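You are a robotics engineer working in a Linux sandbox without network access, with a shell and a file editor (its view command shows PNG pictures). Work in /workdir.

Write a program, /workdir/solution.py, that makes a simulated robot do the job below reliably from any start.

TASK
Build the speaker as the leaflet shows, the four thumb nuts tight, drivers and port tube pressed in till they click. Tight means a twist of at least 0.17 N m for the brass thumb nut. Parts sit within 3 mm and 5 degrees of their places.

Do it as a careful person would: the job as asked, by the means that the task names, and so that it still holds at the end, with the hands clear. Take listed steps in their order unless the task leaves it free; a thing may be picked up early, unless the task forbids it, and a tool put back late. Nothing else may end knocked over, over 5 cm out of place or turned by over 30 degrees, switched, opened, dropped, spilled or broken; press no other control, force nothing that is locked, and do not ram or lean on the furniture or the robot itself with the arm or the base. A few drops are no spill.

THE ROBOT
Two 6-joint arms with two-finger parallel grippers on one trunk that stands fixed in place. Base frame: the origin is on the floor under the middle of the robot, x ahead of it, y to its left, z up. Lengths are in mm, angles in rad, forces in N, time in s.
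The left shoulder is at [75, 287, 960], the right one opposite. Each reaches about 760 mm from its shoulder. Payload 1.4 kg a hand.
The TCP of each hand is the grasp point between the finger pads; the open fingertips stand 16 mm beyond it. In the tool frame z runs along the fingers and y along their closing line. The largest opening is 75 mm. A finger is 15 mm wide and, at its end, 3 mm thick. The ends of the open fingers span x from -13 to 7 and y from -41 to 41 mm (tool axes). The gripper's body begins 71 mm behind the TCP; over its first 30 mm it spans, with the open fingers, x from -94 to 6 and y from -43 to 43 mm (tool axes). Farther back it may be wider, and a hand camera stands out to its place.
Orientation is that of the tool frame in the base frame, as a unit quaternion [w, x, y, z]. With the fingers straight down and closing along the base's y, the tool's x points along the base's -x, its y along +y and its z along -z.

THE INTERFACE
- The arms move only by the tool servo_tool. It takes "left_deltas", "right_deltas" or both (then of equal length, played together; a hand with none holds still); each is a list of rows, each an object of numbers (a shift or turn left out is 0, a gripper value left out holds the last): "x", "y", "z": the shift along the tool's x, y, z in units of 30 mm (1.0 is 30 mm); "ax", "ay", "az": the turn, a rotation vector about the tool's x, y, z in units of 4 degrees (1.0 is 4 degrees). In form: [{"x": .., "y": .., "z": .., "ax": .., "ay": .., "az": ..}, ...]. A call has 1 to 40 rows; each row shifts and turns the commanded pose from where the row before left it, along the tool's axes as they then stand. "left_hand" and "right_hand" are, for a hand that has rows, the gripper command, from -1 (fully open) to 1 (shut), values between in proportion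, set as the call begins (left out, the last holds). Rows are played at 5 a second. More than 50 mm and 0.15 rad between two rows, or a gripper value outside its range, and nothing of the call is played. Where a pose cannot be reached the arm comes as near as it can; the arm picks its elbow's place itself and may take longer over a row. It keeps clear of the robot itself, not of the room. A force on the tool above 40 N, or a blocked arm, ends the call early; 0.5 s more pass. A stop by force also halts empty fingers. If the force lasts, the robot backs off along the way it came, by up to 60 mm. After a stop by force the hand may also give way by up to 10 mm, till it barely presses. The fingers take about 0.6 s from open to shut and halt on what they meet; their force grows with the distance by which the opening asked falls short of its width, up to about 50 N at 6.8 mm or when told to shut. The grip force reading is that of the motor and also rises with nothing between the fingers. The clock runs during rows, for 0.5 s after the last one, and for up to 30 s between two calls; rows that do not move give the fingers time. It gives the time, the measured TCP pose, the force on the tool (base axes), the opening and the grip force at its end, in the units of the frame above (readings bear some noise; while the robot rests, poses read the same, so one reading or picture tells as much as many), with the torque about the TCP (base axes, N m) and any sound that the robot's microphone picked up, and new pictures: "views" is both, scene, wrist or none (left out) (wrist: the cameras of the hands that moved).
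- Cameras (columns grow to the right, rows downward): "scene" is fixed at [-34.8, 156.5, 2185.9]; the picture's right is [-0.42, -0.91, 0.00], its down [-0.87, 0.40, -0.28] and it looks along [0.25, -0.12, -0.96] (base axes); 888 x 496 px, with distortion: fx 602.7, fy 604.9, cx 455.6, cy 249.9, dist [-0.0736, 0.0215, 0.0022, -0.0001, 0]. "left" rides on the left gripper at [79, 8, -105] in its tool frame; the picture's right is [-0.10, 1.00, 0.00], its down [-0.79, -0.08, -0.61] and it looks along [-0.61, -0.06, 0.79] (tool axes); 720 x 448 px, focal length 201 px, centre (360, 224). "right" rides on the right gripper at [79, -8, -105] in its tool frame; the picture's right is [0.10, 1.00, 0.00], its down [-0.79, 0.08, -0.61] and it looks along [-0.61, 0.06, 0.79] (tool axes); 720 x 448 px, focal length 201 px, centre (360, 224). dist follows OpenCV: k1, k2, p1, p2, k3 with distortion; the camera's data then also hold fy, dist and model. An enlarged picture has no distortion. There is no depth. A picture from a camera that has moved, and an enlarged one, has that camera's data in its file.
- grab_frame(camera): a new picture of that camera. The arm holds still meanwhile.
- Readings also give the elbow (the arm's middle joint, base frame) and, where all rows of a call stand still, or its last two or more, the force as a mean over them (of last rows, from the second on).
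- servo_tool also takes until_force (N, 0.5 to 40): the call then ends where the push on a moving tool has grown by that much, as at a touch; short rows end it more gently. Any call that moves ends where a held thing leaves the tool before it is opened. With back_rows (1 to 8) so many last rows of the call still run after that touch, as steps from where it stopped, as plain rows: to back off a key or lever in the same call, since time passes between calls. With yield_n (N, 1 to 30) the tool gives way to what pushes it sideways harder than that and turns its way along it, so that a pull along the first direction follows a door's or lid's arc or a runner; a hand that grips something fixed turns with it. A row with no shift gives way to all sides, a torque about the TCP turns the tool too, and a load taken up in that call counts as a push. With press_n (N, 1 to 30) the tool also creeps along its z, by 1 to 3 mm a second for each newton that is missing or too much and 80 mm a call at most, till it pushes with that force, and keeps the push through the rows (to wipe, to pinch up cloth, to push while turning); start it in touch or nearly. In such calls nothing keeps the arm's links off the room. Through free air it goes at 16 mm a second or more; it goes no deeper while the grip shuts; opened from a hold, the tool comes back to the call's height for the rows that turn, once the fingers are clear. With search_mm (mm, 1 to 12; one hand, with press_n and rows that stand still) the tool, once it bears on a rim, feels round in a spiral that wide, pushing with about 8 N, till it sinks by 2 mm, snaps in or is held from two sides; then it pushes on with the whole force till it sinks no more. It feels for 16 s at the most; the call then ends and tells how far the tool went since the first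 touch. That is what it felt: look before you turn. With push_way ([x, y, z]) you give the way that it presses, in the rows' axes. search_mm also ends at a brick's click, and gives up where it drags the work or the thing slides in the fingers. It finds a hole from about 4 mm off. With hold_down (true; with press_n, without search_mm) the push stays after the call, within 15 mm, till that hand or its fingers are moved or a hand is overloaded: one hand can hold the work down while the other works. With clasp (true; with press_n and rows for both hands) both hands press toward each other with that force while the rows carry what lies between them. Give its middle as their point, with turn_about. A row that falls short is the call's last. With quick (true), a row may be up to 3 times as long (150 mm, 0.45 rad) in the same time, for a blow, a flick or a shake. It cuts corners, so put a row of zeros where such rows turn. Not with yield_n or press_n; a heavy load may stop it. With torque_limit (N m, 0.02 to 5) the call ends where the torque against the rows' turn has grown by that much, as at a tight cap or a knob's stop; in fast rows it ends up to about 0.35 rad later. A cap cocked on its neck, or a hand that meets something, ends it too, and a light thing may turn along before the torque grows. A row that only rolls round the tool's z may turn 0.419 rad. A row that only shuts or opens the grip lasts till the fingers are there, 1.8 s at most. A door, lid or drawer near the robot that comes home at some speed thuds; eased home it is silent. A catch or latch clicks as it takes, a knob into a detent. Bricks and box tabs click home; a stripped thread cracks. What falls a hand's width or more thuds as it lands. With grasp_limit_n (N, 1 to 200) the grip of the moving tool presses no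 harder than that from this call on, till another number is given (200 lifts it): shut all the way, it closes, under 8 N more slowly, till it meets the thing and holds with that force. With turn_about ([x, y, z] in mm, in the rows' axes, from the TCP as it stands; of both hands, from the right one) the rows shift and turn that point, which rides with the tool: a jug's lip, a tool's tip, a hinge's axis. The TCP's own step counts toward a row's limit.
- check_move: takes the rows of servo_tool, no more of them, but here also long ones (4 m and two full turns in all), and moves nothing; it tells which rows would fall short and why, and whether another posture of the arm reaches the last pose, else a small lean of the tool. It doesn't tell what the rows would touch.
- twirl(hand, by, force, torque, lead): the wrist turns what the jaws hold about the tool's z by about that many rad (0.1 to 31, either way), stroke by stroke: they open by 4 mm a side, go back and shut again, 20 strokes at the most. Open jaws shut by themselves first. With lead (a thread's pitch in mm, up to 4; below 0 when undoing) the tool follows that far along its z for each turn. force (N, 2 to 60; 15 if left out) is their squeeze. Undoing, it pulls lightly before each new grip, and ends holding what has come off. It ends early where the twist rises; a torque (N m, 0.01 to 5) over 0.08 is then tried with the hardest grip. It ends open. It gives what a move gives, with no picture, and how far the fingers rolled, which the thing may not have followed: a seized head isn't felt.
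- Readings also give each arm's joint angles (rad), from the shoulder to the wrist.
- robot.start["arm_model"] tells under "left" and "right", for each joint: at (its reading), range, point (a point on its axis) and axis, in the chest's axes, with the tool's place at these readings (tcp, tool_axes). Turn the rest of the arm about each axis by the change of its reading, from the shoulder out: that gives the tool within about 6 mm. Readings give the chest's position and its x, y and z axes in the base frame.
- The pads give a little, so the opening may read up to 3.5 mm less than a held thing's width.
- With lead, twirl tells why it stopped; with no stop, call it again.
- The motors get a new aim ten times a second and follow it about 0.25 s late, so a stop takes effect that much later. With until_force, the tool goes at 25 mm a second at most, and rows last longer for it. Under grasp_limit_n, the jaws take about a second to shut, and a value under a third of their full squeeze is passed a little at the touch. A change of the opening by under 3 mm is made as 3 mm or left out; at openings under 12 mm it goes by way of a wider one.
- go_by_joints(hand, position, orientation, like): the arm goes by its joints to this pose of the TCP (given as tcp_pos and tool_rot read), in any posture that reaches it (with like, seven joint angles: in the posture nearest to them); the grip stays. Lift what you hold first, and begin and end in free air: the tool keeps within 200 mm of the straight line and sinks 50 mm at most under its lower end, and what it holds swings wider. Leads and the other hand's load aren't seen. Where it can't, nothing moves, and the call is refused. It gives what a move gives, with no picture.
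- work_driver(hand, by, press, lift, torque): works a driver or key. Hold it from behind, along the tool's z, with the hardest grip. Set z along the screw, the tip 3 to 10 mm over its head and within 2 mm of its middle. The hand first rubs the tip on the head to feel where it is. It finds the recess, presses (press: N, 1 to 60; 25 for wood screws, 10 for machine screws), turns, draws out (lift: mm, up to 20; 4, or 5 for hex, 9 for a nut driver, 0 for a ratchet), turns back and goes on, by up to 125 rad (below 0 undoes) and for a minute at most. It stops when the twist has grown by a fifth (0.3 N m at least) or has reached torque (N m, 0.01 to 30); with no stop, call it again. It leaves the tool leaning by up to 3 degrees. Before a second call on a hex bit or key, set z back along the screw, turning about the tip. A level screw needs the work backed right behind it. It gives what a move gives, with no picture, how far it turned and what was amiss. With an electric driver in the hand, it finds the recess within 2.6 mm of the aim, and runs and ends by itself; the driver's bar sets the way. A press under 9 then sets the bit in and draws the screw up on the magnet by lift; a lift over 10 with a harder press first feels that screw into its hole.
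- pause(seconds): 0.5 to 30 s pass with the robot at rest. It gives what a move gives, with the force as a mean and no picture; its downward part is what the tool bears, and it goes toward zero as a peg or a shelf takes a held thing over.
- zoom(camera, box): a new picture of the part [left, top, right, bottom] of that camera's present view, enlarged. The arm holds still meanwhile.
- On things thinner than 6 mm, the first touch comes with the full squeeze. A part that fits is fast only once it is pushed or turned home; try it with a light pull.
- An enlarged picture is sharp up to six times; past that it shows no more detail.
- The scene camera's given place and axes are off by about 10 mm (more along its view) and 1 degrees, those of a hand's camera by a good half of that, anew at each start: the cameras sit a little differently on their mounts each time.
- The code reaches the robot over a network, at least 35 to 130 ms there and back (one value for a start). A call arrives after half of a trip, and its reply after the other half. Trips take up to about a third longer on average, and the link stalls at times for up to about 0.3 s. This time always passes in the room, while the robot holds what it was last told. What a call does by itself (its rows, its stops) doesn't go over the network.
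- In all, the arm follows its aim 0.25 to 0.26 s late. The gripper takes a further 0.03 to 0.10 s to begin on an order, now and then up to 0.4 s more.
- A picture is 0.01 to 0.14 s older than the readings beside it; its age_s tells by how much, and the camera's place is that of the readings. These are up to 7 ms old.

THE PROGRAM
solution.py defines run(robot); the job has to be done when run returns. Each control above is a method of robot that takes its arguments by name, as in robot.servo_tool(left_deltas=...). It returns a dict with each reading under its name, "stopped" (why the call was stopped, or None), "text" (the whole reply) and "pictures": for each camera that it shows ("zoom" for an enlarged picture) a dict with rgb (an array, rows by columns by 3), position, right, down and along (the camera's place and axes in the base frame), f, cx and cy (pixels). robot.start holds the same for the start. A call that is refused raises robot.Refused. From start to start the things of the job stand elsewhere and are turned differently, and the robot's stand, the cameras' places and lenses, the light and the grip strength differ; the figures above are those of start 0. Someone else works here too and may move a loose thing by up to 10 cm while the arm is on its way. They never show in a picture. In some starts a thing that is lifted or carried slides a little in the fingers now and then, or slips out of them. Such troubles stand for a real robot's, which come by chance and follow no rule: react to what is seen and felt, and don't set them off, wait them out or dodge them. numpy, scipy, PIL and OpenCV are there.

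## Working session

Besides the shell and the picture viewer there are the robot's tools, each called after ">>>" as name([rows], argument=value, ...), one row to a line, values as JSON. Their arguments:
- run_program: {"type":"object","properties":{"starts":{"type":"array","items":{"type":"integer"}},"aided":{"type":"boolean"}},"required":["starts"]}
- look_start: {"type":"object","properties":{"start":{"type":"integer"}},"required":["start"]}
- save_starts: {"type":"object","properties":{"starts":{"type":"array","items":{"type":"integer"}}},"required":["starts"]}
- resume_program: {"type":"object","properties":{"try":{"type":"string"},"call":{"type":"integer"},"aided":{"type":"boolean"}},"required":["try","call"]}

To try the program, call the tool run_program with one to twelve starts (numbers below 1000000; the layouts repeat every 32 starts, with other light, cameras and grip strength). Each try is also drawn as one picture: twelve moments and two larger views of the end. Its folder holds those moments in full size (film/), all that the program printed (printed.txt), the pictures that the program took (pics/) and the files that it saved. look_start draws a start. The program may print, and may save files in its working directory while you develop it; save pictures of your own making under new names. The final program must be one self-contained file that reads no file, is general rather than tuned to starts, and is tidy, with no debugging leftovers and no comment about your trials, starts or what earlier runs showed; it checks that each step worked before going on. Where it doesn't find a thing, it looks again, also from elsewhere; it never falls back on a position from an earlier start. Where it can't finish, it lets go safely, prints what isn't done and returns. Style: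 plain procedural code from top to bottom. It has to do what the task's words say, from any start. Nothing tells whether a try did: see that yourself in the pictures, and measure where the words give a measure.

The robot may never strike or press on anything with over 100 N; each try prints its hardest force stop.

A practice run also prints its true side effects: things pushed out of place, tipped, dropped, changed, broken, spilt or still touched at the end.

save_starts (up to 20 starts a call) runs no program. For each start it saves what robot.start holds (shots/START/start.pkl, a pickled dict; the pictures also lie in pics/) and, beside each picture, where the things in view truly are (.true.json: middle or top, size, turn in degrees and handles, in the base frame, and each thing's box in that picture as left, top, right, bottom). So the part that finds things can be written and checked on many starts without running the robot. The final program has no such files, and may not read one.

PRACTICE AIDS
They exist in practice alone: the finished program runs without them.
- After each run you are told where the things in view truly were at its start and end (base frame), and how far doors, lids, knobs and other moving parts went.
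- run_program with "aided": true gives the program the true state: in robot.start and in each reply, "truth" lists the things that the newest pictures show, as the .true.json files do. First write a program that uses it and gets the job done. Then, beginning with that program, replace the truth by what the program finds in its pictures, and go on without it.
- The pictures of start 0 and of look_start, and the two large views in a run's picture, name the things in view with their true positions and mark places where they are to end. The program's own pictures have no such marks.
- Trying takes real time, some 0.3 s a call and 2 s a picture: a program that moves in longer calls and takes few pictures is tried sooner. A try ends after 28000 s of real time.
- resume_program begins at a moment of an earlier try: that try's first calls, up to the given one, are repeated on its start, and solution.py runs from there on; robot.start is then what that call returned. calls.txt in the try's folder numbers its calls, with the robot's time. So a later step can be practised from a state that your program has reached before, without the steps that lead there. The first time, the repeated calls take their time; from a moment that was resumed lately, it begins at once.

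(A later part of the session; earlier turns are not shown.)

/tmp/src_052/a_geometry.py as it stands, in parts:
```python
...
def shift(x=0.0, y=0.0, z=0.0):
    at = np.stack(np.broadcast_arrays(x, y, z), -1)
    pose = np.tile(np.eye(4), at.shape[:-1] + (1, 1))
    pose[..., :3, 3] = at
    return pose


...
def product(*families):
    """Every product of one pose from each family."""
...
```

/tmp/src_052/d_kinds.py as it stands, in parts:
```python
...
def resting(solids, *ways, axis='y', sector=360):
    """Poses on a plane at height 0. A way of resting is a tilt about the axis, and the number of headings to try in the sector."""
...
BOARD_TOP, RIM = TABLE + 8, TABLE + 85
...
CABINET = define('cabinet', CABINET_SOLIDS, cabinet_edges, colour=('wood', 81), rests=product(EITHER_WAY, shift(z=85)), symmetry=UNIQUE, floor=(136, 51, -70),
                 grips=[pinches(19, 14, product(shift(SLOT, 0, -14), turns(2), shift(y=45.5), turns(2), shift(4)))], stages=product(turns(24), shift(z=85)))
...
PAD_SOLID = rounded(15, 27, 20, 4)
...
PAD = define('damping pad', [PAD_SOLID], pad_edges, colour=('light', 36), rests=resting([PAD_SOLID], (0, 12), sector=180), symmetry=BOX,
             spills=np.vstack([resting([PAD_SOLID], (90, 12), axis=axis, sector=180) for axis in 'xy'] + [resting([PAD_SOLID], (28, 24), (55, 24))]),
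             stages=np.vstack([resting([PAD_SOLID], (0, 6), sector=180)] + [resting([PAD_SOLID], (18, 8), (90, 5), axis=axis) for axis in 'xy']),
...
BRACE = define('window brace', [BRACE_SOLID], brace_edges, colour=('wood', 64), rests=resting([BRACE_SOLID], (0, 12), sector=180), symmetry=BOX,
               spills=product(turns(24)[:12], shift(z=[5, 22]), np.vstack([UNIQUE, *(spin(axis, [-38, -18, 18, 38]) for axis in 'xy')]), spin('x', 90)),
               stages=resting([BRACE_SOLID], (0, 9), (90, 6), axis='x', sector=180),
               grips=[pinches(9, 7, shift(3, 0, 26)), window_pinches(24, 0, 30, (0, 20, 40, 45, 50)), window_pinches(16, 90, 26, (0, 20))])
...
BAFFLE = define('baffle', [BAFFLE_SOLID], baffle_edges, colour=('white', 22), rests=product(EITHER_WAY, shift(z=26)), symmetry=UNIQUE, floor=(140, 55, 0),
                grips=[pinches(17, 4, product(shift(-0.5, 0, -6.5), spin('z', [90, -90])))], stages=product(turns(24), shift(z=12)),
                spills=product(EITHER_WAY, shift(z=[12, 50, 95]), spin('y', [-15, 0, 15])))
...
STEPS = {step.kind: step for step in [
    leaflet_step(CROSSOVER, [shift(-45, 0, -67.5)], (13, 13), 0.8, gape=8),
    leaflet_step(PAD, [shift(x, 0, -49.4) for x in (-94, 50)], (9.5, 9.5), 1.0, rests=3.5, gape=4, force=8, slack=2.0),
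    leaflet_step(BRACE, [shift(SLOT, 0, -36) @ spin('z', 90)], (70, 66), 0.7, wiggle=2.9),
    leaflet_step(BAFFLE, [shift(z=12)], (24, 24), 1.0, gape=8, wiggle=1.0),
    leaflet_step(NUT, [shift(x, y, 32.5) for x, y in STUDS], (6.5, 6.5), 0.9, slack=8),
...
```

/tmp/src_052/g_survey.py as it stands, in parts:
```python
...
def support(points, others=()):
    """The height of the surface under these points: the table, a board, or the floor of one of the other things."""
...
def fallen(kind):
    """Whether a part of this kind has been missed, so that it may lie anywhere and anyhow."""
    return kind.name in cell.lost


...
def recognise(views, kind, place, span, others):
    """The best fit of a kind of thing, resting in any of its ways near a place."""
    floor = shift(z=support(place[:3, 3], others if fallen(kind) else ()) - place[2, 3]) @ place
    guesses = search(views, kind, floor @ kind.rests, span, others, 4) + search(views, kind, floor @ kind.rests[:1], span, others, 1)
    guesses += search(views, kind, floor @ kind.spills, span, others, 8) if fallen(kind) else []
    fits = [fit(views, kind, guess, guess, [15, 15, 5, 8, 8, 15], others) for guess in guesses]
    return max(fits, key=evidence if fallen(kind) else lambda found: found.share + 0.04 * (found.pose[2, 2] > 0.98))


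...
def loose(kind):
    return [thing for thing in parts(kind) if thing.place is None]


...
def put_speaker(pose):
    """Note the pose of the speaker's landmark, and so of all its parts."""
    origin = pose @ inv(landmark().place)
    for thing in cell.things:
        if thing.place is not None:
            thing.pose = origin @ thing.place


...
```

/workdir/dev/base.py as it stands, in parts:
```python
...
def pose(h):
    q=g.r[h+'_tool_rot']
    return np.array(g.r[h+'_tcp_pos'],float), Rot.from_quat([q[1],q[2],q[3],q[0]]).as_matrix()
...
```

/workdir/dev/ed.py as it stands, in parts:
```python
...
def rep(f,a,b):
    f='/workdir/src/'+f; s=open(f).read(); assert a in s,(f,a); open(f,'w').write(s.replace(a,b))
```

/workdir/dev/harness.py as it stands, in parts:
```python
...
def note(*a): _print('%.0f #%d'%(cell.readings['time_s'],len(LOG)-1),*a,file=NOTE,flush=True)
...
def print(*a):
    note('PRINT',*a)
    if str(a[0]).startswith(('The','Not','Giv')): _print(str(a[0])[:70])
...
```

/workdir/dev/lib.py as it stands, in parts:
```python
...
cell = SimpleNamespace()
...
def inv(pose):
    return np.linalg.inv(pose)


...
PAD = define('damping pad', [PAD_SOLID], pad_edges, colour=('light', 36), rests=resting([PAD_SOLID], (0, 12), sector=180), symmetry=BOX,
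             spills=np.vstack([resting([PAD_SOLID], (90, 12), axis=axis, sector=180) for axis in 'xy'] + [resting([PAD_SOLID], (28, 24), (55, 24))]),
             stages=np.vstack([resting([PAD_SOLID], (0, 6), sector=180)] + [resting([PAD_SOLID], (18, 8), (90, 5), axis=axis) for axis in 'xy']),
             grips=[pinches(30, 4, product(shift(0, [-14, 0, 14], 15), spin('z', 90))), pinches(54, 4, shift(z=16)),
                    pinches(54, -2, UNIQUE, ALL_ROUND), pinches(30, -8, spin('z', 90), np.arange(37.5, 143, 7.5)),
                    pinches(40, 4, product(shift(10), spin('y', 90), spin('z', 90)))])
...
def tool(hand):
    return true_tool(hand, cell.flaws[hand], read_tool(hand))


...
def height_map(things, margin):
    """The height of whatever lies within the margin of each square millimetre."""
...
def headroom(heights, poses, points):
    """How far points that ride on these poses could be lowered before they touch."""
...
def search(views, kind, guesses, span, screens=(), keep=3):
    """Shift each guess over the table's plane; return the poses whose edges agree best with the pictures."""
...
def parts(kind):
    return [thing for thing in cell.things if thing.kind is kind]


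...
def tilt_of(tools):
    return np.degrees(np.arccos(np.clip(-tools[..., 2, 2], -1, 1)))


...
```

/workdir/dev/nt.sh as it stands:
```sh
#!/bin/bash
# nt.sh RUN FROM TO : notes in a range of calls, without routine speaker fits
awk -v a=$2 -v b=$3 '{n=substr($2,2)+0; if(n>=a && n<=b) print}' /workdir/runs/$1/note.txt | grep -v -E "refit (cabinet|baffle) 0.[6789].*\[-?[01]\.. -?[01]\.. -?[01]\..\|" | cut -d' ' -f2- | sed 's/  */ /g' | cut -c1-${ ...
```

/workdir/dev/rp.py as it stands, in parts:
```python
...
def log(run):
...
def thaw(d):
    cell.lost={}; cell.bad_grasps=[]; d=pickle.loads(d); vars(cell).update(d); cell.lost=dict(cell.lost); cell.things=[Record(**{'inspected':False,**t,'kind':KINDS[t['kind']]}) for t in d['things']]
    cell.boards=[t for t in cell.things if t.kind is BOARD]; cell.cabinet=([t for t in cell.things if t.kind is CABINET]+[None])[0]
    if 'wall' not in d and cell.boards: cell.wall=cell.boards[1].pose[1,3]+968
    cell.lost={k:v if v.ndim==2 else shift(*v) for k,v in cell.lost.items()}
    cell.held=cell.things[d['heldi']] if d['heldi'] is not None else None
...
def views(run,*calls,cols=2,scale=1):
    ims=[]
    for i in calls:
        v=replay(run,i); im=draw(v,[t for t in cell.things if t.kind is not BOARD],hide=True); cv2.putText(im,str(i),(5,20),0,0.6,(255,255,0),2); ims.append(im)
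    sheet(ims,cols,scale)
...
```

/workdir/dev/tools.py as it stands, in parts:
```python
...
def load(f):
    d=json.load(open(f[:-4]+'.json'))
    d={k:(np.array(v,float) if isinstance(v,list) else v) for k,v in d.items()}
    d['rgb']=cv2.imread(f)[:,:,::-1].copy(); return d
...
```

```bash
cd /workdir/dev; cat > t2.py <<'E'
from rp import *
import re,os
rows=[]
for d in sorted(glob.glob('/workdir/runs/04[5-7]_*')+glob.glob('/workdir/runs/053_*')):
    run=os.path.basename(d); L,E=log(run)
    N=open(d+'/note.txt').read().split('\n')
    for k,l in enumerate(N):
        if 'let go' not in l: continue
        i=int(re.search(r'#(\d+)',l).group(1)); w=float(re.search(r' w ([\d.]+)',l).group(1))
        nx=[m for m in N[k+1:k+5] if 'refit damping pad' in m]
        if not nx or ' off [' not in N[k-1]: continue
        j=int(re.search(r'#(\d+)',nx[0]).group(1))
        if j>i+7: continue
        off=np.array(re.search(r'off \[([^|]*)\|',N[k-1]).group(1).split(),float)
        meas=np.array(re.search(r'\[([^|]*)\|',nx[0]).group(1).split(),float)
        thaw(L[j]['world']); R=cell.cabinet.pose[:3,:3]
        T=L[j]['r'].get('truth') or []; cab=[t for t in T if t['name']=='speaker cabinet']
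        if not cab: continue
        cab=cab[0]; a=np.radians(cab['yaw']); Rm=np.array([[np.cos(a),np.sin(a)],[-np.sin(a),np.cos(a)]])
        t=[t for t in parts(PAD) if t.place is None and abs((inv(cell.cabinet.pose)@t.pose)[1,3])<0.01]
        if not t: continue
        x=(inv(cell.cabinet.pose)@t[0].pose)[0,3]
        qs=[Rm@(np.array(t['centre'][:2])-cab['centre'][:2])-(8+x,0) for t in T if t['name'].endswith('damping pad')]
        q=min(qs,key=np.linalg.norm)
        h=cell.active; cell.readings=L[i]['state']; tl=inv(cell.cabinet.pose)@tool(h)
        rows.append((w,x,*off[:2],*(R.T@meas)[:2],*q,tl[1,1],tl[1,0]))
        print(run,i,h[0],'w%.0f x%d'%(w,x),'off',off[:2],'meas',np.round((R.T@meas)[:2],1),'true',np.round(q,1),'tool y',np.round(tl[:2,1],1),'x',np.round(tl[:2,0],1),'tilt %.0f'%tilt_of(tl))
pickle.dump(rows,open('/tmp/rows.pkl','wb'))
E
python3 t2.py > /tmp/o.txt; grep -c . /tmp/o.txt; grep "w5[34]" /tmp/o.txt | cut -c5-; python3 - <<'E'
import pickle,numpy as np
r=np.array(pickle.load(open('/tmp/rows.pkl','rb')))
for n,m in (('54',r[:,0]>45),('30',r[:,0]<35)):
    s=r[m]; print(n,len(s),'off',s[:,2:4].mean(0).round(1),s[:,2:4].std(0).round(1),'meas',s[:,4:6].mean(0).round(1),s[:,4:6].std(0).round(1),'true',s[:,6:8].mean(0).round(1),s[:,6:8].std(0).round(1),'meas-true',(s[:,4:6]-s[:,6:8]).std(0).round(1))
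E
```

```text
103
start160 102 l w54 x-94 off [0.6 0.2] meas [-1. -1.] true [-1.  -1.5] tool y [-0.  1.] x [-1. -0.] tilt 14
start165 88 l w54 x-94 off [0.4 0.9] meas [-1.4  1.4] true [-1.  1.] tool y [0. 1.] x [-1.  0.] tilt 1
start166 86 l w54 x-94 off [-1.2 -0.3] meas [-1.2 -1.4] true [-1.9 -1.8] tool y [0. 1.] x [-1.  0.] tilt 6
start171 88 l w54 x-93 off [1.  0.9] meas [ 0.1 -1. ] true [ 1.  -1.5] tool y [0. 1.] x [-1.  0.] tilt 7
start179 89 l w54 x-94 off [-0.5 -0.2] meas [-1.1 -2.1] true [-1.  -2.5] tool y [-0.  1.] x [-1. -0.] tilt 7
start183 91 l w54 x-93 off [-1.   0.8] meas [1.  1.9] true [1.1 1.5] tool y [0. 1.] x [-1.  0.] tilt 7
start183 125 l w54 x-94 off [-0.9 -0.8] meas [0.7 0.7] true [ 0.6 -0.5] tool y [-0.  1.] x [-1. -0.] tilt 4
start200 117 l w54 x-94 off [-1.1  0.1] meas [ 1.1 -1. ] true [ 1.3 -0.7] tool y [0. 1.] x [-1.  0.] tilt 1
start216 100 l w54 x-94 off [-1.5 -0.6] meas [1.5 1.5] true [2. 2.] tool y [-0.  1.] x [-1. -0.] tilt 1
start225 114 l w54 x-93 off [-0.5 -0.7] meas [ 0.1 -3. ] true [ 1.  -3.5] tool y [0. 1.] x [-1.  0.] tilt 7
start227 97 l w54 x-93 off [-1.7 -2.5] meas [ 0.6 -2.2] true [ 1. -3.] tool y [0. 1.] x [-1.  0.] tilt 7
start231 88 l w54 x-94 off [ 0.6 -0.4] meas [0.1 1.3] true [0. 0.] tool y [0. 1.] x [-1.  0.] tilt 7
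start234 94 l w54 x-94 off [-0.2 -1.8] meas [1.3 0.6] true [0.9 1.6] tool y [-0.  1.] x [-1. -0.] tilt 6
start236 87 l w54 x-94 off [-0.5  0.6] meas [ 0.2 -0.6] true [-0.5  0.3] tool y [-0.  1.] x [-1. -0.] tilt 6
start240 132 l w54 x-93 off [0.1 0.2] meas [-1.6 -2. ] true [-1.  -1.5] tool y [0. 1.] x [-1.  0.] tilt 14
start240 155 l w54 x-94 off [-0.8  1.2] meas [-1.4 -0.5] true [-1.  -0.5] tool y [0. 1.] x [-1.  0.] tilt 3
start241 72 l w54 x-93 off [0.  0.3] meas [-0.6  1. ] true [-0.7  1. ] tool y [-0.  1.] x [-1. -0.] tilt 7
start242 95 l w54 x-94 off [-1.6  0.5] meas [ 0.9 -0. ] true [ 1.  -0.5] tool y [0. 1.] x [-1.  0.] tilt 0
start246 90 l w53 x-94 off [-0.5 -1.7] meas [-1.4 -2.2] true [-2.  -2.5] tool y [0. 1.] x [-1.  0.] tilt 1
start246 114 l w54 x-93 off [0.7 1. ] meas [-1.   1.2] true [-1.   1.5] tool y [0. 1.] x [-1.  0.] tilt 4
start254 91 l w54 x-94 off [-0.4 -0. ] meas [-0.  -2.2] true [-0.3 -1.8] tool y [0. 1.] x [-1.  0.] tilt 0
start255 87 l w54 x-93 off [ 0.5 -0.3] meas [-1.2 -2.3] true [-1.1 -2.5] tool y [0. 1.] x [-1.  0.] tilt 6
start256 89 l w54 x-93 off [-0.3 -0.3] meas [-0.1 -3. ] true [ 0.  -3.5] tool y [0. 1.] x [-1.  0.] tilt 14
start256 129 l w54 x-93 off [0.7 0.7] meas [ 1.1 -1.9] true [ 1.  -2.5] tool y [0. 1.] x [-1.  0.] tilt 7
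start256 169 l w54 x-94 off [-0.6  0.5] meas [-1. -1.] true [-1.  -1.5] tool y [0. 1.] x [-1.  0.] tilt 6
start259 92 l w54 x-93 off [-1.8 -0.2] meas [-0.5 -0.5] true [-0.  0.] tool y [-0.  1.] x [-1. -0.] tilt 6
start264 136 l w54 x-94 off [-0.6  0.3] meas [ 1.  -2.3] true [ 1.5 -3. ] tool y [0. 1.] x [-1.  0.] tilt 1
start264 210 l w54 x-94 off [-0.2 -0.2] meas [ 1.1 -2.6] true [ 1.5 -3. ] tool y [-0.  1.] x [-1. -0.] tilt 0
start264 284 l w54 x49 off [-0.7 -0.8] meas [ 0.8 -2.8] true [ 1.3 -1.7] tool y [0. 1.] x [-1.  0.] tilt 5
start266 92 l w54 x-94 off [-0.9  0.6] meas [0.3 2. ] true [0.9 1.6] tool y [-0.  1.] x [-1. -0.] tilt 6
54 30 off [-0.4 -0.1] [0.8 0.8] meas [-0.1 -0.8] [1.  1.6] true [ 0.1 -1. ] [1.1 1.7] meas-true [0.4 0.6]
30 73 off [0.1 0.1] [0.6 0.6] meas [-0.1 -0.3] [0.8 0.9] true [ 0.  -0.1] [0.8 1.2] meas-true [0.5 0.6]
```

```bash
cd /workdir/dev; cat > e1.py <<'E'
from ed import *
rep('g_survey.py','''    """The best fit of a kind of thing, resting in any of its ways near a place."""
    floor = shift(z=support(place[:3, 3], others if fallen(kind) else ()) - place[2, 3]) @ place
    guesses = search(views, kind, floor @ kind.rests, span, others, 4) + search(views, kind, floor @ kind.rests[:1], span, others, 1)
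    guesses += search(views, kind, floor @ kind.spills, span, others, 8) if fallen(kind) else []
''','''    """The best fit of a kind of thing, resting in any of its ways near a place. In the cabinet, it may lie on top of other parts."""
    floor = shift(z=support(place[:3, 3], others if fallen(kind) else ()) - place[2, 3]) @ place
    guesses = search(views, kind, floor @ kind.rests, span, others, 4) + search(views, kind, floor @ kind.rests[:1], span, others, 1)
    if fallen(kind):
        guesses += search(views, kind, floor @ kind.spills, span, others, 8)
    if BOARD_TOP + 3 < floor[2, 3] < RIM:
        guesses += search(views, kind, product(shift(z=[12, 24, 36]), floor, [*kind.rests, *kind.spills]), span, others, 8)
''')
rep('d_kinds.py','''spills=np.vstack([resting([PAD_SOLID], (90, 12), axis=axis, sector=180) for axis in 'xy'] + [resting([PAD_SOLID], (28, 24), (55, 24))]),''',
'''spills=np.vstack([resting([PAD_SOLID], (28, 24), (55, 24), (90, 24), axis=axis)[:60] for axis in 'xy']),''')
rep('h_planning.py','''    for thing in cell.things:
        if thing.kind in (BAFFLE, BRACE):
''','''    worth[1:] *= np.where(headroom(height_map([part for kind in STEPS for part in loose(kind)], 22), places[1:], CABINET.points) > -2, 1, 0.75)
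    for thing in cell.things:
        if thing.kind in (BAFFLE, BRACE):
''')
E
python3 e1.py; grep -n "def product" -A8 ../src/a_geometry.py; cd ..; dev/res.sh 053_start244 131 dev/xov.py dev/xstop.py; cat dev/xstop.py
```

```text
102:def product(*families):
103-    """Every product of one pose from each family."""
104-    poses = np.eye(4)[None]
105-    for family in families:
106-        poses = (poses[:, None] @ np.reshape(family, (-1, 4, 4))).reshape(-1, 4, 4)
107-    return poses
108-
109-
runs/053_start244
_fill2=fill
def fill(step,place):
    if step.kind is BAFFLE: raise Defeat('dev stop')
    return _fill2(step,place)
```

```bash
cd /workdir/dev; cat > e1.py <<'E'
from ed import *
rep('d_kinds.py','''spills=np.vstack([resting([PAD_SOLID], (28, 24), (55, 24), (90, 24), axis=axis)[:60] for axis in 'xy']),''',
'''spills=np.vstack([resting([PAD_SOLID], (90, 12), axis=axis, sector=180) for axis in 'xy']
                              + [resting([PAD_SOLID], (28, 24), (55, 24), axis=axis) for axis in 'xy']),''')
E
python3 e1.py; cd ..; dev/res.sh 053_start244 131 dev/xov.py dev/xstop.py
```

```text
runs/053_start244
```

>>> resume_program(try="runs/053_start244", call=131, aided=true)

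```text
start 244: the program ran to its end; ended at 633 s after 109 calls; force stops 0; side effects: none; picture: runs/054_start244/film.png
truly, at the start (base frame, mm): speaker cabinet middle [378.0, -33.0, 794.0], turned -14.0 degrees; crossover middle [333.0, 260.0, 767.0], turned 76.0 degrees; window brace middle [346.0, 417.0, 782.0], turned -92.0 degrees; damping pad middle [276.0, 350.0, 768.0], turned -168.0 degrees; damping pad middle [261.0, 276.0, 768.0], turned -2.0 degrees; speaker baffle middle [461.0, 328.0, 768.0], turned -92.0 degrees; woofer middle [513.0, -231.0, 768.0], turned -23.0 degrees; woofer middle [351.0, -374.0, 768.0], turned 14.0 degrees; tweeter middle [423.0, -230.0, 761.0], turned 179.0 degrees; port tube middle [475.0, -331.0, 765.0], turned 73.0 degrees; brass thumb nut middle [274.0, -269.0, 755.0], turned -104.0 degrees; brass thumb nut middle [319.0, -208.0, 755.0], turned 5.0 degrees; brass thumb nut middle [317.0, -455.0, 755.0], turned -74.0 degrees; cabinet parts board middle [373.0, 331.0, 753.0], turned -92.0 degrees; driver parts board middle [382.0, -333.0, 746.0], turned -89.0 degrees; purple plug middle [502.0, 514.0, 747.0], turned -90.0 degrees
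truly, at the end (base frame, mm): speaker cabinet middle [327.0, 39.0, 794.0], turned -90.0 degrees; crossover middle [326.0, 76.0, 769.0], turned -90.0 degrees; window brace middle [327.0, 33.0, 789.0], turned -179.0 degrees; damping pad middle [326.0, -20.0, 775.0], turned 91.0 degrees; damping pad middle [327.0, 124.0, 775.0], turned 90.0 degrees; speaker baffle middle [461.0, 328.0, 768.0], turned -92.0 degrees; woofer middle [513.0, -231.0, 768.0], turned -23.0 degrees; woofer middle [351.0, -374.0, 768.0], turned 14.0 degrees; tweeter middle [423.0, -230.0, 761.0], turned 179.0 degrees; port tube middle [475.0, -331.0, 765.0], turned 73.0 degrees; brass thumb nut middle [274.0, -269.0, 755.0], turned -104.0 degrees; brass thumb nut middle [319.0, -208.0, 755.0], turned 5.0 degrees; brass thumb nut middle [317.0, -455.0, 755.0], turned -74.0 degrees; brass thumb nut middle [489.0, -400.0, 755.0], turned -65.0 degrees; cabinet parts board middle [373.0, 331.0, 753.0], turned -92.0 degrees; driver parts board middle [382.0, -333.0, 746.0], turned -89.0 degrees
Giving up: dev stop
Not done: baffle, thumb nut, thumb nut, thumb nut, thumb nut, woofer, 
JUDGE ['baffle [-297.   134.   -62.5] y-2 t0', 'thumb nut [115. -48. -89.] y0 t0', 'thumb nut [363.  32. -89.] y0 t0', 'thumb nut [115.  32. -89.] y0 t0', 'thumb nut [363. -48. -89.] y0 t0', 'woofer [344. 186. -57.] y0 t0', 'woofer [230. 186. -57.] y0 t0', 'tweeter [286.   96.1 -71. ] y0 t0', 'port tube [269.6 148.1 -53.5] y0 t84']
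t 632 real 540 from 08:08
```

```bash
cd /workdir; dev/nt.sh 054_start244 131 240 190 | grep -v -E "PECK| off |refit"; for s in 242 264 266; do echo == $s; dev/nt.sh 053_start$s 0 2000 170 | grep -E "PRINT|FORGET|INSPECT|inspected|LOOK|CHANGED|STOP" | head -40; done
```

```text
#133 CHECKPOINT fill damping pad real 161 cpu 2
#135 CHANGED damping pad [] TRUE ['314 95 800 y90 t156', '327 124 775 y90 t0'] cab ['327 39 794 y-90 t0'] (319.9 42.6 794.5 y0.0 t0.0)
#135 INSPECT damping pad (360.9 205.3 768.0 y0.0 t0.0)
#141 inspected False (360.9 205.3 768.0 y-128.6 t0.0) up 1.00 TRUE ['314 95 800 y90 t156', '327 124 775 y90 t0']
#141 LOOK ROUND left 30
#153 INSPECT damping pad (307.2 97.9 799.4 y0.0 t0.0)
#159 inspected True (306.6 100.5 799.8 y90.4 t23.5) up 0.92 TRUE ['314 95 800 y90 t156', '327 124 775 y90 t0']
#162 TAKE damping pad (306.6 100.5 799.8 y90.4 t23.5) left span 30 (313.6 110.7 826.8 y-172.9 t27.4) merit 0.20 stop (429.0 155.9 760.0 y-90.0 t0.0)
#168 taken F [ 0.3 -0.3 -0.5] T [-0.01 -0.01 0. ] w 29.8 g 7.9 
#168 SET DOWN (429.0 155.9 760.0 y-90.0 t0.0)
#172 let go F [-2.3 1.3 2. ] T [ 0. -0.03 -0.01] w 29.8 g 8.4 
#176 CHECKPOINT fill damping pad real 420 cpu 161
#178 INSPECT damping pad (429.5 154.4 762.2 y0.0 t0.0)
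#184 inspected True (429.6 156.6 759.9 y90.2 t0.9) up 1.00 TRUE ['437 153 760 y90 t180', '327 124 775 y90 t0']
#184 TAKE damping pad (429.6 156.6 759.9 y90.2 t0.9) left span 30 (414.0 156.2 786.7 y-179.9 t7.2) merit 0.98 final (320.0 -15.4 779.1 y-89.8 t0.0)
#190 taken F [-0.1 0. -1.5] T [ 0.01 -0.06 -0.02] w 29.4 g 11.0 
#199 let go F [-0.7 0.3 1.1] T [ 0.03 -0.01 0.05] w 29.4 g 11.0 
#204 CHECKPOINT fill window brace real 471 cpu 166
#206 TAKE window brace (340.6 420.0 782.1 y87.8 t1.1) left span 9 (341.0 421.3 817.1 y-92.2 t8.0) merit 0.98 final (320.3 37.2 789.0 y0.2 t0.0)
#212 taken F [-2.9 -1.4 -0.8] T [-0.01 -0.01 0.03] w 8.3 g 60.0 
#223 let go F [ 0.1 -0.6 3.5] T [ 0.01 -0.1 0. ] w 8.3 g 60.3 
#236 PRINT Giving up: dev stop
#236 GET CLEAR F [-0.1 0.4 1.3] T [ 0.02 0.02 -0.01] w 60.2 g 0.1 
#239 PRINT Not done: baffle, thumb nut, thumb nut, thumb nut, thumb nut, woofer, woofer, tweeter, port tube
#240 JUDGE ['baffle [-297. 134. -62.5] y-2 t0', 'thumb nut [115. -48. -89.] y0 t0', 'thumb nut [363. 32. -89.] y0 t0', 'thumb nut [115. 32. -89.] y0 t0', 'thumb nut [363. -48. -89.] y0 t0', 
== 242
#0 LOOK ROUND left 0
#15 LOOK ROUND right 0
#176 INSPECT thumb nut (265.3 -97.0 747.3 y0.0 t0.0)
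#183 inspected True (263.2 -99.1 747.9 y-1.2 t1.1) up 1.00 TRUE ['343 -191 755 y-110 t0', '262 -102 747 y-53 t0', '329 -308 755 y105 t0', '289 -379 755 y-22 t0']
#275 FORGET thumb nut (276.0 200.7 858.8 y75.5 t0.5)
#275 PRINT the thumb nut is not seen at its place; trying again
#277 LOOK AGAIN
#280 CHANGED thumb nut ['(382.0 120.0 747.5 y0.0 t0.0)', '(466.0 328.0 755.5 y0.0 t0.0)', '(282.0 28.0 844.5 y0.0 t0.0)', '(290.0 0.0 844.5 y0.0 t0.0)'] TRUE ['223 237 74
#280 INSPECT thumb nut (382.0 120.0 747.5 y0.0 t0.0)
#287 inspected False (382.0 120.0 747.5 y0.0 t0.0) up 1.00 TRUE ['223 237 747 y-7 t0', '358 -53 850 y37 t0', '329 -308 755 y105 t0', '289 -379 755 y-22 t0']
#287 INSPECT thumb nut (466.0 328.0 755.5 y0.0 t0.0)
#294 inspected False (466.0 328.0 755.5 y0.0 t0.0) up 1.00 TRUE ['223 237 747 y-7 t0', '358 -53 850 y37 t0', '329 -308 755 y105 t0', '289 -379 755 y-22 t0']
#294 INSPECT thumb nut (275.9 200.7 844.5 y0.0 t0.0)
#301 inspected False (275.9 200.7 844.5 y75.5 t0.0) up 1.00 TRUE ['223 237 747 y-7 t0', '358 -53 850 y37 t0', '329 -308 755 y105 t0', '289 -379 755 y-22 t0']
#301 LOOK ROUND left 30
#314 INSPECT thumb nut (221.5 241.3 746.9 y0.0 t0.0)
#321 inspected True (220.4 240.4 748.3 y55.5 t0.7) up 1.00 TRUE ['223 237 747 y-7 t0', '358 -53 850 y37 t0', '329 -308 755 y105 t0', '289 -379 755 y-22 t0']
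#377 FORGET thumb nut (276.3 201.3 859.1 y75.6 t0.7)
#377 PRINT the thumb nut is not seen at its place; trying again
#379 LOOK AGAIN
#382 CHANGED thumb nut ['(442.0 -120.0 755.5 y0.0 t0.0)', '(310.0 -156.0 755.5 y0.0 t0.0)', '(314.0 -200.0 755.5 y0.0 t0.0)', '(498.0 560.0 747.5 y0.0 t0.0)'] TRUE ['220 
#382 INSPECT thumb nut (442.0 -120.0 755.5 y0.0 t0.0)
#391 inspected False (442.0 -120.0 755.5 y0.0 t0.0) up 1.00 TRUE ['220 227 747 y-86 t0', '358 -53 850 y37 t0', '329 -308 755 y105 t0', '289 -379 755 y-22 t0']
#391 INSPECT thumb nut (310.0 -156.0 755.5 y0.0 t0.0)
#398 inspected False (310.0 -156.0 755.5 y0.0 t0.0) up 1.00 TRUE ['220 227 747 y-86 t0', '358 -53 850 y37 t0', '329 -308 755 y105 t0', '289 -379 755 y-22 t0']
#398 INSPECT thumb nut (276.2 201.3 844.5 y0.0 t0.0)
#405 inspected False (276.2 201.3 844.5 y75.6 t0.0) up 1.00 TRUE ['220 227 747 y-86 t0', '358 -53 850 y37 t0', '329 -308 755 y105 t0', '289 -379 755 y-22 t0']
#405 LOOK ROUND left 30
#417 INSPECT thumb nut (218.0 231.2 746.5 y0.0 t0.0)
#424 inspected True (216.9 229.2 748.9 y0.5 t0.5) up 1.00 TRUE ['220 227 747 y-86 t0', '358 -53 850 y37 t0', '329 -308 755 y105 t0', '289 -379 755 y-22 t0']
#546 INSPECT thumb nut (336.0 -300.9 756.1 y0.0 t0.0)
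#553 inspected True (331.3 -299.3 755.1 y0.2 t0.7) up 1.00 TRUE ['280 196 850 y-83 t0', '358 -53 850 y37 t0', '329 -308 755 y105 t0', '289 -379 755 y-22 t0']
#588 INSPECT thumb nut (294.4 -371.9 755.9 y0.0 t0.0)
#594 inspected True (294.3 -371.1 755.1 y-10.2 t0.4) up 1.00 TRUE ['280 196 850 y-83 t0', '358 -53 850 y37 t0', '278 -52 850 y112 t0', '289 -379 755 y-22 t0']
#610 INSPECT thumb nut (454.7 4.7 749.2 y0.0 t0.0)
#616 inspected True (452.5 6.8 747.9 y-149.0 t1.2) up 1.00 TRUE ['280 196 850 y-83 t0', '358 -53 850 y37 t0', '278 -52 850 y112 t0', '453 -1 747 y139 t0']
#708 STOP servo_tool stopped in row 5 (right hand): the torque grew by the amount asked; the commanded pose is now the measured one
#746 STOP servo_tool stopped in row 14 (right hand): the torque grew by the amount asked; the commanded pose is now the measured one
#784 STOP servo_tool stopped in row 5 (left hand): the torque grew by the amount asked; the commanded pose is now the measured one
#821 STOP servo_tool stopped in row 15 (left hand): the torque grew by the amount asked; the commanded pose is now the measured one
== 264
#0 LOOK ROUND left 0
#15 LOOK ROUND right 0
#30 PRINT the baffle was not found; looking again
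#30 LOOK ROUND left 30
#43 LOOK ROUND right 30
#141 PRINT the damping pad is off its place; trying again
#143 LOOK AGAIN
#169 PRINT the damping pad is off its place; trying again
#171 LOOK AGAIN
#215 PRINT the damping pad is off its place; trying again
#217 LOOK AGAIN
#248 STOP servo_tool stopped in row 11 (left hand): the held thing left the tool; the commanded pose is now the measured one
#248 PRINT stopped in row 11 (left hand): the held thing left the tool; the commanded pose is now the measured one; trying again
#248 FORGET damping pad (447.3 321.4 853.4 y-116.3 t0.6)
#251 LOOK AGAIN
#254 CHANGED damping pad ['(426.0 400.0 768.0 y0.0 t0.0)', '(334.0 504.0 768.0 y0.0 t0.0)'] TRUE ['440 392 772 y-113 t19', '511 173 775 y59 t0'] cab ['469 99 794 y-121 t0
#254 INSPECT damping pad (426.0 400.0 768.0 y0.0 t0.0)
#260 inspected True (416.1 395.5 770.8 y67.2 t18.6) up 0.95 TRUE ['440 392 772 y-113 t19', '511 173 775 y59 t0']
#289 PRINT the damping pad is off its place; trying again
#291 LOOK AGAIN
#537 STOP servo_tool stopped in row 14 (right hand): the torque grew by the amount asked; the commanded pose is now the measured one
#575 STOP servo_tool stopped in row 16 (left hand): the torque grew by the amount asked; the commanded pose is now the measured one
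#625 STOP servo_tool stopped in row 5 (left hand): the torque grew by the amount asked; the commanded pose is now the measured one
#661 STOP servo_tool stopped in row 15 (left hand): the torque grew by the amount asked; the commanded pose is now the measured one
#831 PRINT The speaker is built.
== 266
#0 LOOK ROUND left 0
#15 LOOK ROUND right 0
#97 PRINT the damping pad is off its place; trying again
#99 LOOK AGAIN
#123 PRINT the damping pad is off its place; trying again
#125 LOOK AGAIN
#347 FORGET woofer (423.9 -494.8 788.5 y5.4 t1.7)
#347 FORGET port tube (321.5 -375.4 767.5 y55.1 t84.2)
#349 CHANGED woofer ['(370.0 -456.0 768.5 y0.0 t0.0)', '(394.0 -400.0 768.5 y0.0 t0.0)', '(294.0 -348.0 768.5 y0.0 t0.0)', '(266.0 -388.0 768.5 y0.0 t0.0)'] TRUE ['508 -3
#349 INSPECT woofer (370.0 -456.0 768.5 y0.0 t0.0)
#355 inspected False (370.0 -456.0 768.5 y0.0 t0.0) up 1.00 TRUE ['508 -352 768 y10 t0', '379 -437 768 y155 t0']
#355 INSPECT woofer (394.0 -400.0 768.5 y0.0 t0.0)
#361 inspected False (394.0 -400.0 768.5 y0.0 t0.0) up 1.00 TRUE ['508 -352 768 y10 t0', '379 -437 768 y155 t0']
#361 INSPECT woofer (423.7 -494.2 768.5 y0.0 t0.0)
#367 inspected False (423.7 -494.2 768.5 y5.4 t0.0) up 1.00 TRUE ['508 -352 768 y10 t0', '379 -437 768 y155 t0']
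#367 LOOK ROUND right 30
#379 INSPECT woofer (391.4 -427.2 767.9 y0.0 t0.0)
#385 inspected True (391.4 -427.8 767.6 y2.0 t0.2) up 1.00 TRUE ['508 -352 768 y10 t0', '379 -437 768 y155 t0']
#387 CHANGED port tube ['(394.0 -396.1 775.0 y0.0 t0.0)', '(370.0 -456.1 775.0 y0.0 t0.0)', '(294.0 -352.1 775.0 y0.0 t0.0)', '(266.0 -388.1 775.0 y0.0 t0.0)'] TRUE ['277
#387 INSPECT port tube (394.0 -396.1 775.0 y0.0 t0.0)
#393 inspected False (394.0 -396.1 775.0 y0.0 t0.0) up 1.00 TRUE ['277 -380 765 y130 t84']
#393 INSPECT port tube (370.0 -456.1 775.0 y0.0 t0.0)
#399 inspected False (370.0 -456.1 775.0 y0.0 t0.0) up 1.00 TRUE ['277 -380 765 y130 t84']
#399 INSPECT port tube (298.7 -389.5 775.0 y0.0 t0.0)
#405 inspected True (288.0 -374.0 764.1 y-1.8 t84.9) up 0.09 TRUE ['277 -380 765 y130 t84']
#410 INSPECT thumb nut (418.6 -402.6 755.9 y0.0 t0.0)
#416 inspected True (418.4 -401.6 755.2 y-0.1 t0.8) up 1.00 TRUE ['469 -219 850 y-162 t0', '338 -233 747 y132 t0', '287 -535 755 y-17 t0', '407 -412 755 y166 t0']
#591 STOP servo_tool stopped in row 14 (right hand): the torque grew by the amount asked; the commanded pose is now the measured one
#628 STOP servo_tool stopped in row 14 (right hand): the torque grew by the amount asked; the commanded pose is now the measured one
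#667 STOP servo_tool stopped in row 15 (left hand): the torque grew by the amount asked; the commanded pose is now the measured one
#705 STOP servo_tool stopped in row 6 (left hand): the torque grew by the amount asked; the commanded pose is now the measured one
#729 STOP servo_tool stopped in row 9 (left hand): the torque grew by the amount asked; the commanded pose is now the measured one
#743 INSPECT woofer (517.1 -340.0 764.9 y0.0 t0.0)
#750 inspected True (519.1 -339.4 767.3 y6.1 t0.3) up 1.00 TRUE ['508 -352 768 y10 t0', '381 -434 768 y155 t0']
#851 INSPECT port tube (347.0 -359.9 763.5 y0.0 t0.0)
#857 inspected True (347.2 -360.4 764.4 y-120.0 t83.9) up 0.11 TRUE ['337 -369 765 y-22 t84']
#873 INSPECT port tube (320.4 -229.7 765.3 y0.0 t0.0)
#879 inspected True (316.7 -233.5 765.8 y-170.9 t0.3) up 1.00 TRUE ['310 -241 767 y-112 t0']
#910 PRINT The speaker is built.
```

```bash
cd /workdir; dev/nt.sh 053_start242 232 276 150 | grep -v -E "PECK"; echo; dev/nt.sh 053_start242 321 378 150 | grep -v -E "PECK"
```

```text
#233 refit thumb nut 0.81 n71 [-1.0 0.9 -1.2|0.4 -1.9 2.3]
#236 taken F [-0.1 -0.1 -1.9] T [-0.02 0.04 -0.03] w 21.4 g 58.1 
#239 refit thumb nut 0.77 n44 [0.3 0.1 -0.5|0.0 0.0 -0.0]
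#242 off [-0.2 -0.7 11.2|-0.2 -0.2 0.0] F [-1. 0. 0.] w 21.4
#243 off [-0.2 -4.9 4.0|-0.0 -0.3 -0.3] F [-0. 1. 6.] w 21.4
#244 FELT [-0.9 0.3 -1.9|0.0 0.0 0.0]
#245 off [0.2 -0.3 10.5|0.3 -0.1 0.2] F [0. 0. 0.] w 21.4
#246 off [0.2 0.7 6.0|0.3 -0.1 0.0] F [-2. 0. 5.] w 21.4
#248 off [0.3 0.5 11.0|0.1 -0.1 0.1] F [ 0. -0. 0.] w 21.4
#249 off [-0.7 1.0 6.0|0.1 -0.1 -0.0] F [-0. 1. 5.] w 21.4
#251 off [-0.1 0.2 10.4|-0.1 0.1 -0.0] F [-1. 1. 1.] w 21.4
#252 off [-0.7 -1.1 6.1|-0.2 -0.2 -0.0] F [1. 1. 6.] w 21.4
#254 off [0.4 0.3 12.0|-0.1 -0.3 -0.1] F [-0. -0. 0.] w 21.4
#255 off [1.5 -0.6 6.1|-0.2 -0.2 -0.1] F [ 0. -0. 5.] w 21.4
#257 refit thumb nut 0.77 n43 [0.1 0.0 -0.1|-0.1 0.0 0.0]
#260 off [-0.6 -0.9 11.2|-0.1 0.0 -0.2] F [ 0. -1. -0.] w 21.4
#261 off [-1.4 -4.8 -1.7|-0.2 0.1 -0.2] F [ 1. -0. 1.] w 21.4
#262 FELT [0.0 0.0 0.0|0.0 0.0 0.0]
#263 off [-0.9 -0.6 10.8|0.1 -0.1 0.1] F [ 0. -0. -0.] w 21.4
#264 off [0.1 0.9 11.1|0.2 0.1 -0.1] F [-0. 1. 1.] w 21.4
#265 off [0.6 -1.2 3.0|0.2 0.1 -0.1] F [ 2. -1. 4.] w 21.4
#266 off [0.2 -0.9 2.8|0.2 0.1 -0.2] F [-0. 1. 6.] w 21.4
#267 refit thumb nut 0.77 n44 [0.0 0.1 -0.2|0.2 0.0 0.0]
#268 off [0.1 -0.7 2.5|-0.0 -0.3 -0.1] F [-2. 1. 8.] w 21.4
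#269 refit thumb nut 0.77 n43 [0.0 0.0 -0.0|-0.0 0.1 -0.0]
#270 off [0.6 -0.8 2.2|-0.2 -0.7 -0.2] F [-1. 2. 12.] w 21.4
#270 let go F [-1. 2.2 12. ] T [0.23 0.02 0.03] w 21.4 g 58.3 
#273 HEARD thud
#275 refit thumb nut 0.12 n10 [-1.1 -2.3 -0.0|0.0 -0.0 -0.0]
#275 refit thumb nut 0.20 n17 [-3.6 -4.5 -1.3|-1.6 -3.3 -0.7]
#275 FORGET thumb nut (276.0 200.7 858.8 y75.5 t0.5)
#275 PRINT the thumb nut is not seen at its place; trying again
#275 GET CLEAR F [ 0.4 1.6 -1.7] T [-0.04 -0.02 0. ] w 34.3 g 0.0 

#321 refit thumb nut 0.83 n74 [-0.7 -1.5 1.6|1.8 2.2 0.1]
#321 refit thumb nut 0.81 n74 [2.6 -0.8 2.2|0.7 1.8 -0.1]
#321 refit thumb nut 0.81 n73 [-1.6 -1.9 0.5|-0.7 0.9 -0.1]
#321 refit thumb nut 0.82 n73 [-0.0 0.1 -0.1|-0.0 -0.1 0.0]
#321 inspected True (220.4 240.4 748.3 y55.5 t0.7) up 1.00 TRUE ['223 237 747 y-7 t0', '358 -53 850 y37 t0', '329 -308 755 y105 t0', '289 -379 755 y-2
#323 TAKE thumb nut (220.3 240.4 755.8 y55.5 t0.7) left span 23.9 (220.8 241.8 762.7 y-109.5 t6.9) merit 0.69 final (276.3 200.9 857.5 y75.5 t0.0)
#327 refit thumb nut 0.80 n71 [-2.0 1.2 -2.9|-0.5 -0.6 -3.0]
#330 taken F [-0.3 0.6 -1.5] T [ 0.01 -0.03 -0.02] w 21.4 g 58.4 
#333 refit thumb nut 0.76 n44 [-0.1 -1.0 -0.2|-0.5 0.0 -0.0]
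#336 off [0.6 0.6 11.6|-0.1 -0.1 0.1] F [-0. -1. 0.] w 21.4
#337 off [-0.6 -4.4 3.4|-0.2 -0.3 -0.0] F [0. 1. 7.] w 21.4
#338 FELT [-1.2 0.5 -2.5|0.0 0.0 0.0]
#339 off [0.9 0.6 11.4|-0.2 -0.3 -0.0] F [-1. 0. -0.] w 21.4
#340 off [-0.2 -0.1 9.3|-0.2 0.0 -0.2] F [-1. 0. 0.] w 21.4
#341 off [-0.0 -0.7 6.0|-0.3 0.1 -0.2] F [-1. -1. 5.] w 21.4
#343 off [0.8 -0.8 10.5|0.2 0.1 -0.2] F [ 1. -0. 1.] w 21.4
#344 off [-0.6 0.1 8.9|0.1 0.1 0.1] F [-1. -0. 0.] w 21.4
#345 off [0.4 1.4 6.4|0.1 0.1 -0.0] F [1. 0. 5.] w 21.4
#347 off [-0.8 0.0 10.4|0.1 0.1 -0.0] F [ 0. -0. 1.] w 21.4
#348 off [0.7 0.6 6.3|-0.0 0.1 -0.0] F [0. 0. 4.] w 21.4
#350 off [-0.2 0.8 10.1|-0.0 0.1 -0.0] F [0. 0. 0.] w 21.4
#351 off [-1.4 0.2 6.2|-0.0 -0.0 -0.0] F [-1. 1. 6.] w 21.4
#353 refit thumb nut 0.76 n44 [0.0 0.0 -0.0|-0.0 -0.0 -0.0]
#356 off [0.8 -0.1 12.0|0.0 0.1 0.1] F [-0. 1. 0.] w 21.4
#357 off [-1.0 -5.3 -1.6|-0.4 0.2 0.1] F [1. 0. 3.] w 21.4
#358 FELT [0.0 0.0 0.0|0.0 0.0 0.0]
#359 off [-0.3 -0.6 10.2|-0.1 0.1 -0.0] F [-0. -1. 1.] w 21.4
#360 off [0.7 -0.5 3.4|0.1 0.0 -0.0] F [1. 0. 4.] w 21.4
#361 off [0.7 -0.5 3.2|-0.0 -0.5 -0.0] F [-1. 1. 5.] w 21.4
#362 refit thumb nut 0.76 n43 [0.1 0.1 -0.3|0.1 -0.0 -0.0]
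#363 off [0.8 -0.3 2.7|0.0 -0.3 -0.0] F [-0. 1. 9.] w 21.4
#364 refit thumb nut 0.75 n43 [0.0 0.1 -0.2|0.1 -0.1 -0.0]
#365 off [1.1 -0.4 2.4|0.0 -0.5 -0.1] F [-1. 2. 12.] w 21.4
#366 refit thumb nut 0.75 n43 [0.0 0.1 -0.2|0.2 -0.1 -0.0]
#368 off [0.2 0.1 9.9|-0.0 -0.1 0.0] F [-0. -0. -0.] w 21.4
#369 off [-0.9 -1.1 2.8|0.0 -0.1 -0.1] F [-0. -1. 4.] w 21.4
#370 off [-0.4 -1.2 2.6|0.0 -0.1 -0.1] F [-0. 2. 6.] w 21.4
#371 refit thumb nut 0.75 n43 [0.0 0.1 -0.1|0.1 -0.1 -0.0]
#372 off [-0.0 -1.2 2.3|0.1 -0.2 -0.2] F [-1. 2. 10.] w 21.4
#372 let go F [-0.6 1.5 9.7] T [ 0.13 0.01 -0.04] w 21.4 g 57.9 
#375 HEARD thud
#377 refit thumb nut 0.10 n8 [-0.8 -3.2 -0.0|0.0 0.0 -0.0]
#377 refit thumb nut 0.21 n19 [-4.1 -4.4 -0.9|-2.9 -2.7 1.5]
#377 FORGET thumb nut (276.3 201.3 859.1 y75.6 t0.7)
#377 PRINT the thumb nut is not seen at its place; trying again
#377 GET CLEAR F [-0.4 0.3 -0.5] T [-0.02 -0.01 -0.01] w 34.5 g 0.1 
```

```bash
cd /workdir; grep -E "^[0-9]+ #(23[6-9]|24[01]|25[6-9]|33[2-5]|43[0-9]|44[0-9]) " runs/053_start242/note.txt | cut -c1-150 | grep -v PECK; cd dev; cat > t1.py <<'E'
from rp import *
L,E=log('053_start242')
print([e['i'] for e in E if 230<e['i']<280])
views('053_start242',238,239,241,259,cols=2,scale=1)
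E
python3 t1.py
```

```text
542 #236   taken F [-0.1 -0.1 -1.9] T [-0.02  0.04 -0.03] w 21.4 g 58.1 
548 #238   refit baffle 0.71 n152 [-1.6 0.5 -0.9|0.1 0.0 0.1]
548 #239   refit thumb nut 0.77 n44 [0.3 0.1 -0.5|0.0 0.0 -0.0]
551 #241   refit baffle 0.70 n141 [-0.8 0.6 0.5|0.2 0.2 0.1]
577 #257   refit thumb nut 0.77 n43 [0.1 0.0 -0.1|-0.1 0.0 0.0]
580 #259   refit baffle 0.73 n143 [-1.0 -0.7 0.8|0.1 0.3 -0.1]
818 #332   refit baffle 0.70 n147 [-0.0 0.2 -0.1|0.2 0.2 0.1]
818 #333   refit thumb nut 0.76 n44 [-0.1 -1.0 -0.2|-0.5 0.0 -0.0]
820 #335   refit baffle 0.72 n139 [-0.9 0.1 0.3|0.1 0.3 0.0]
1078 #430   refit thumb nut 0.68 n60 [0.2 1.0 -3.1|-0.2 -1.7 -2.6]
1085 #433   taken F [ 0.   0.4 -1. ] T [-0.08 -0.02 -0.02] w 21.4 g 57.5 
1088 #435   refit baffle 0.70 n157 [-1.4 0.4 -0.3|-0.0 0.0 -0.3]
1088 #436   refit thumb nut 0.73 n42 [0.4 0.2 -0.8|0.0 -0.1 -0.0]
1091 #438   refit baffle 0.68 n142 [0.1 0.8 -0.3|0.0 0.0 0.1]
1094 #439   off [-0.4 -0.8 9.8|-0.3 -0.1 0.0] F [ 0. -0.  1.] w 21.4
1096 #440   off [-0.7 -3.8 4.4|0.1 -0.2 -0.1] F [-1.  1.  6.] w 21.4
1097 #441 FELT [-0.5 0.2 -1.5|0.0 0.0 0.0]
1099 #442   off [0.5 0.1 9.8|-0.1 -0.2 0.0] F [ 0. -0. -0.] w 21.4
1101 #443   off [0.7 -0.0 6.2|0.1 -0.3 -0.0] F [-0.  1.  5.] w 21.4
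1104 #445   off [0.7 -0.3 10.5|0.1 -0.2 -0.1] F [-0. -0.  1.] w 21.4
1106 #446   off [0.8 -0.6 6.0|0.1 -0.4 -0.2] F [-0.  2.  7.] w 21.4
1110 #448   off [0.2 -0.1 10.8|-0.1 0.2 -0.1] F [0. 0. 1.] w 21.4
1112 #449   off [-0.6 1.8 6.1|0.1 0.1 -0.0] F [-1.  0.  5.] w 21.4
[232, 233, 238, 239, 241, 257, 259, 267, 269, 274, 275, 278]
```

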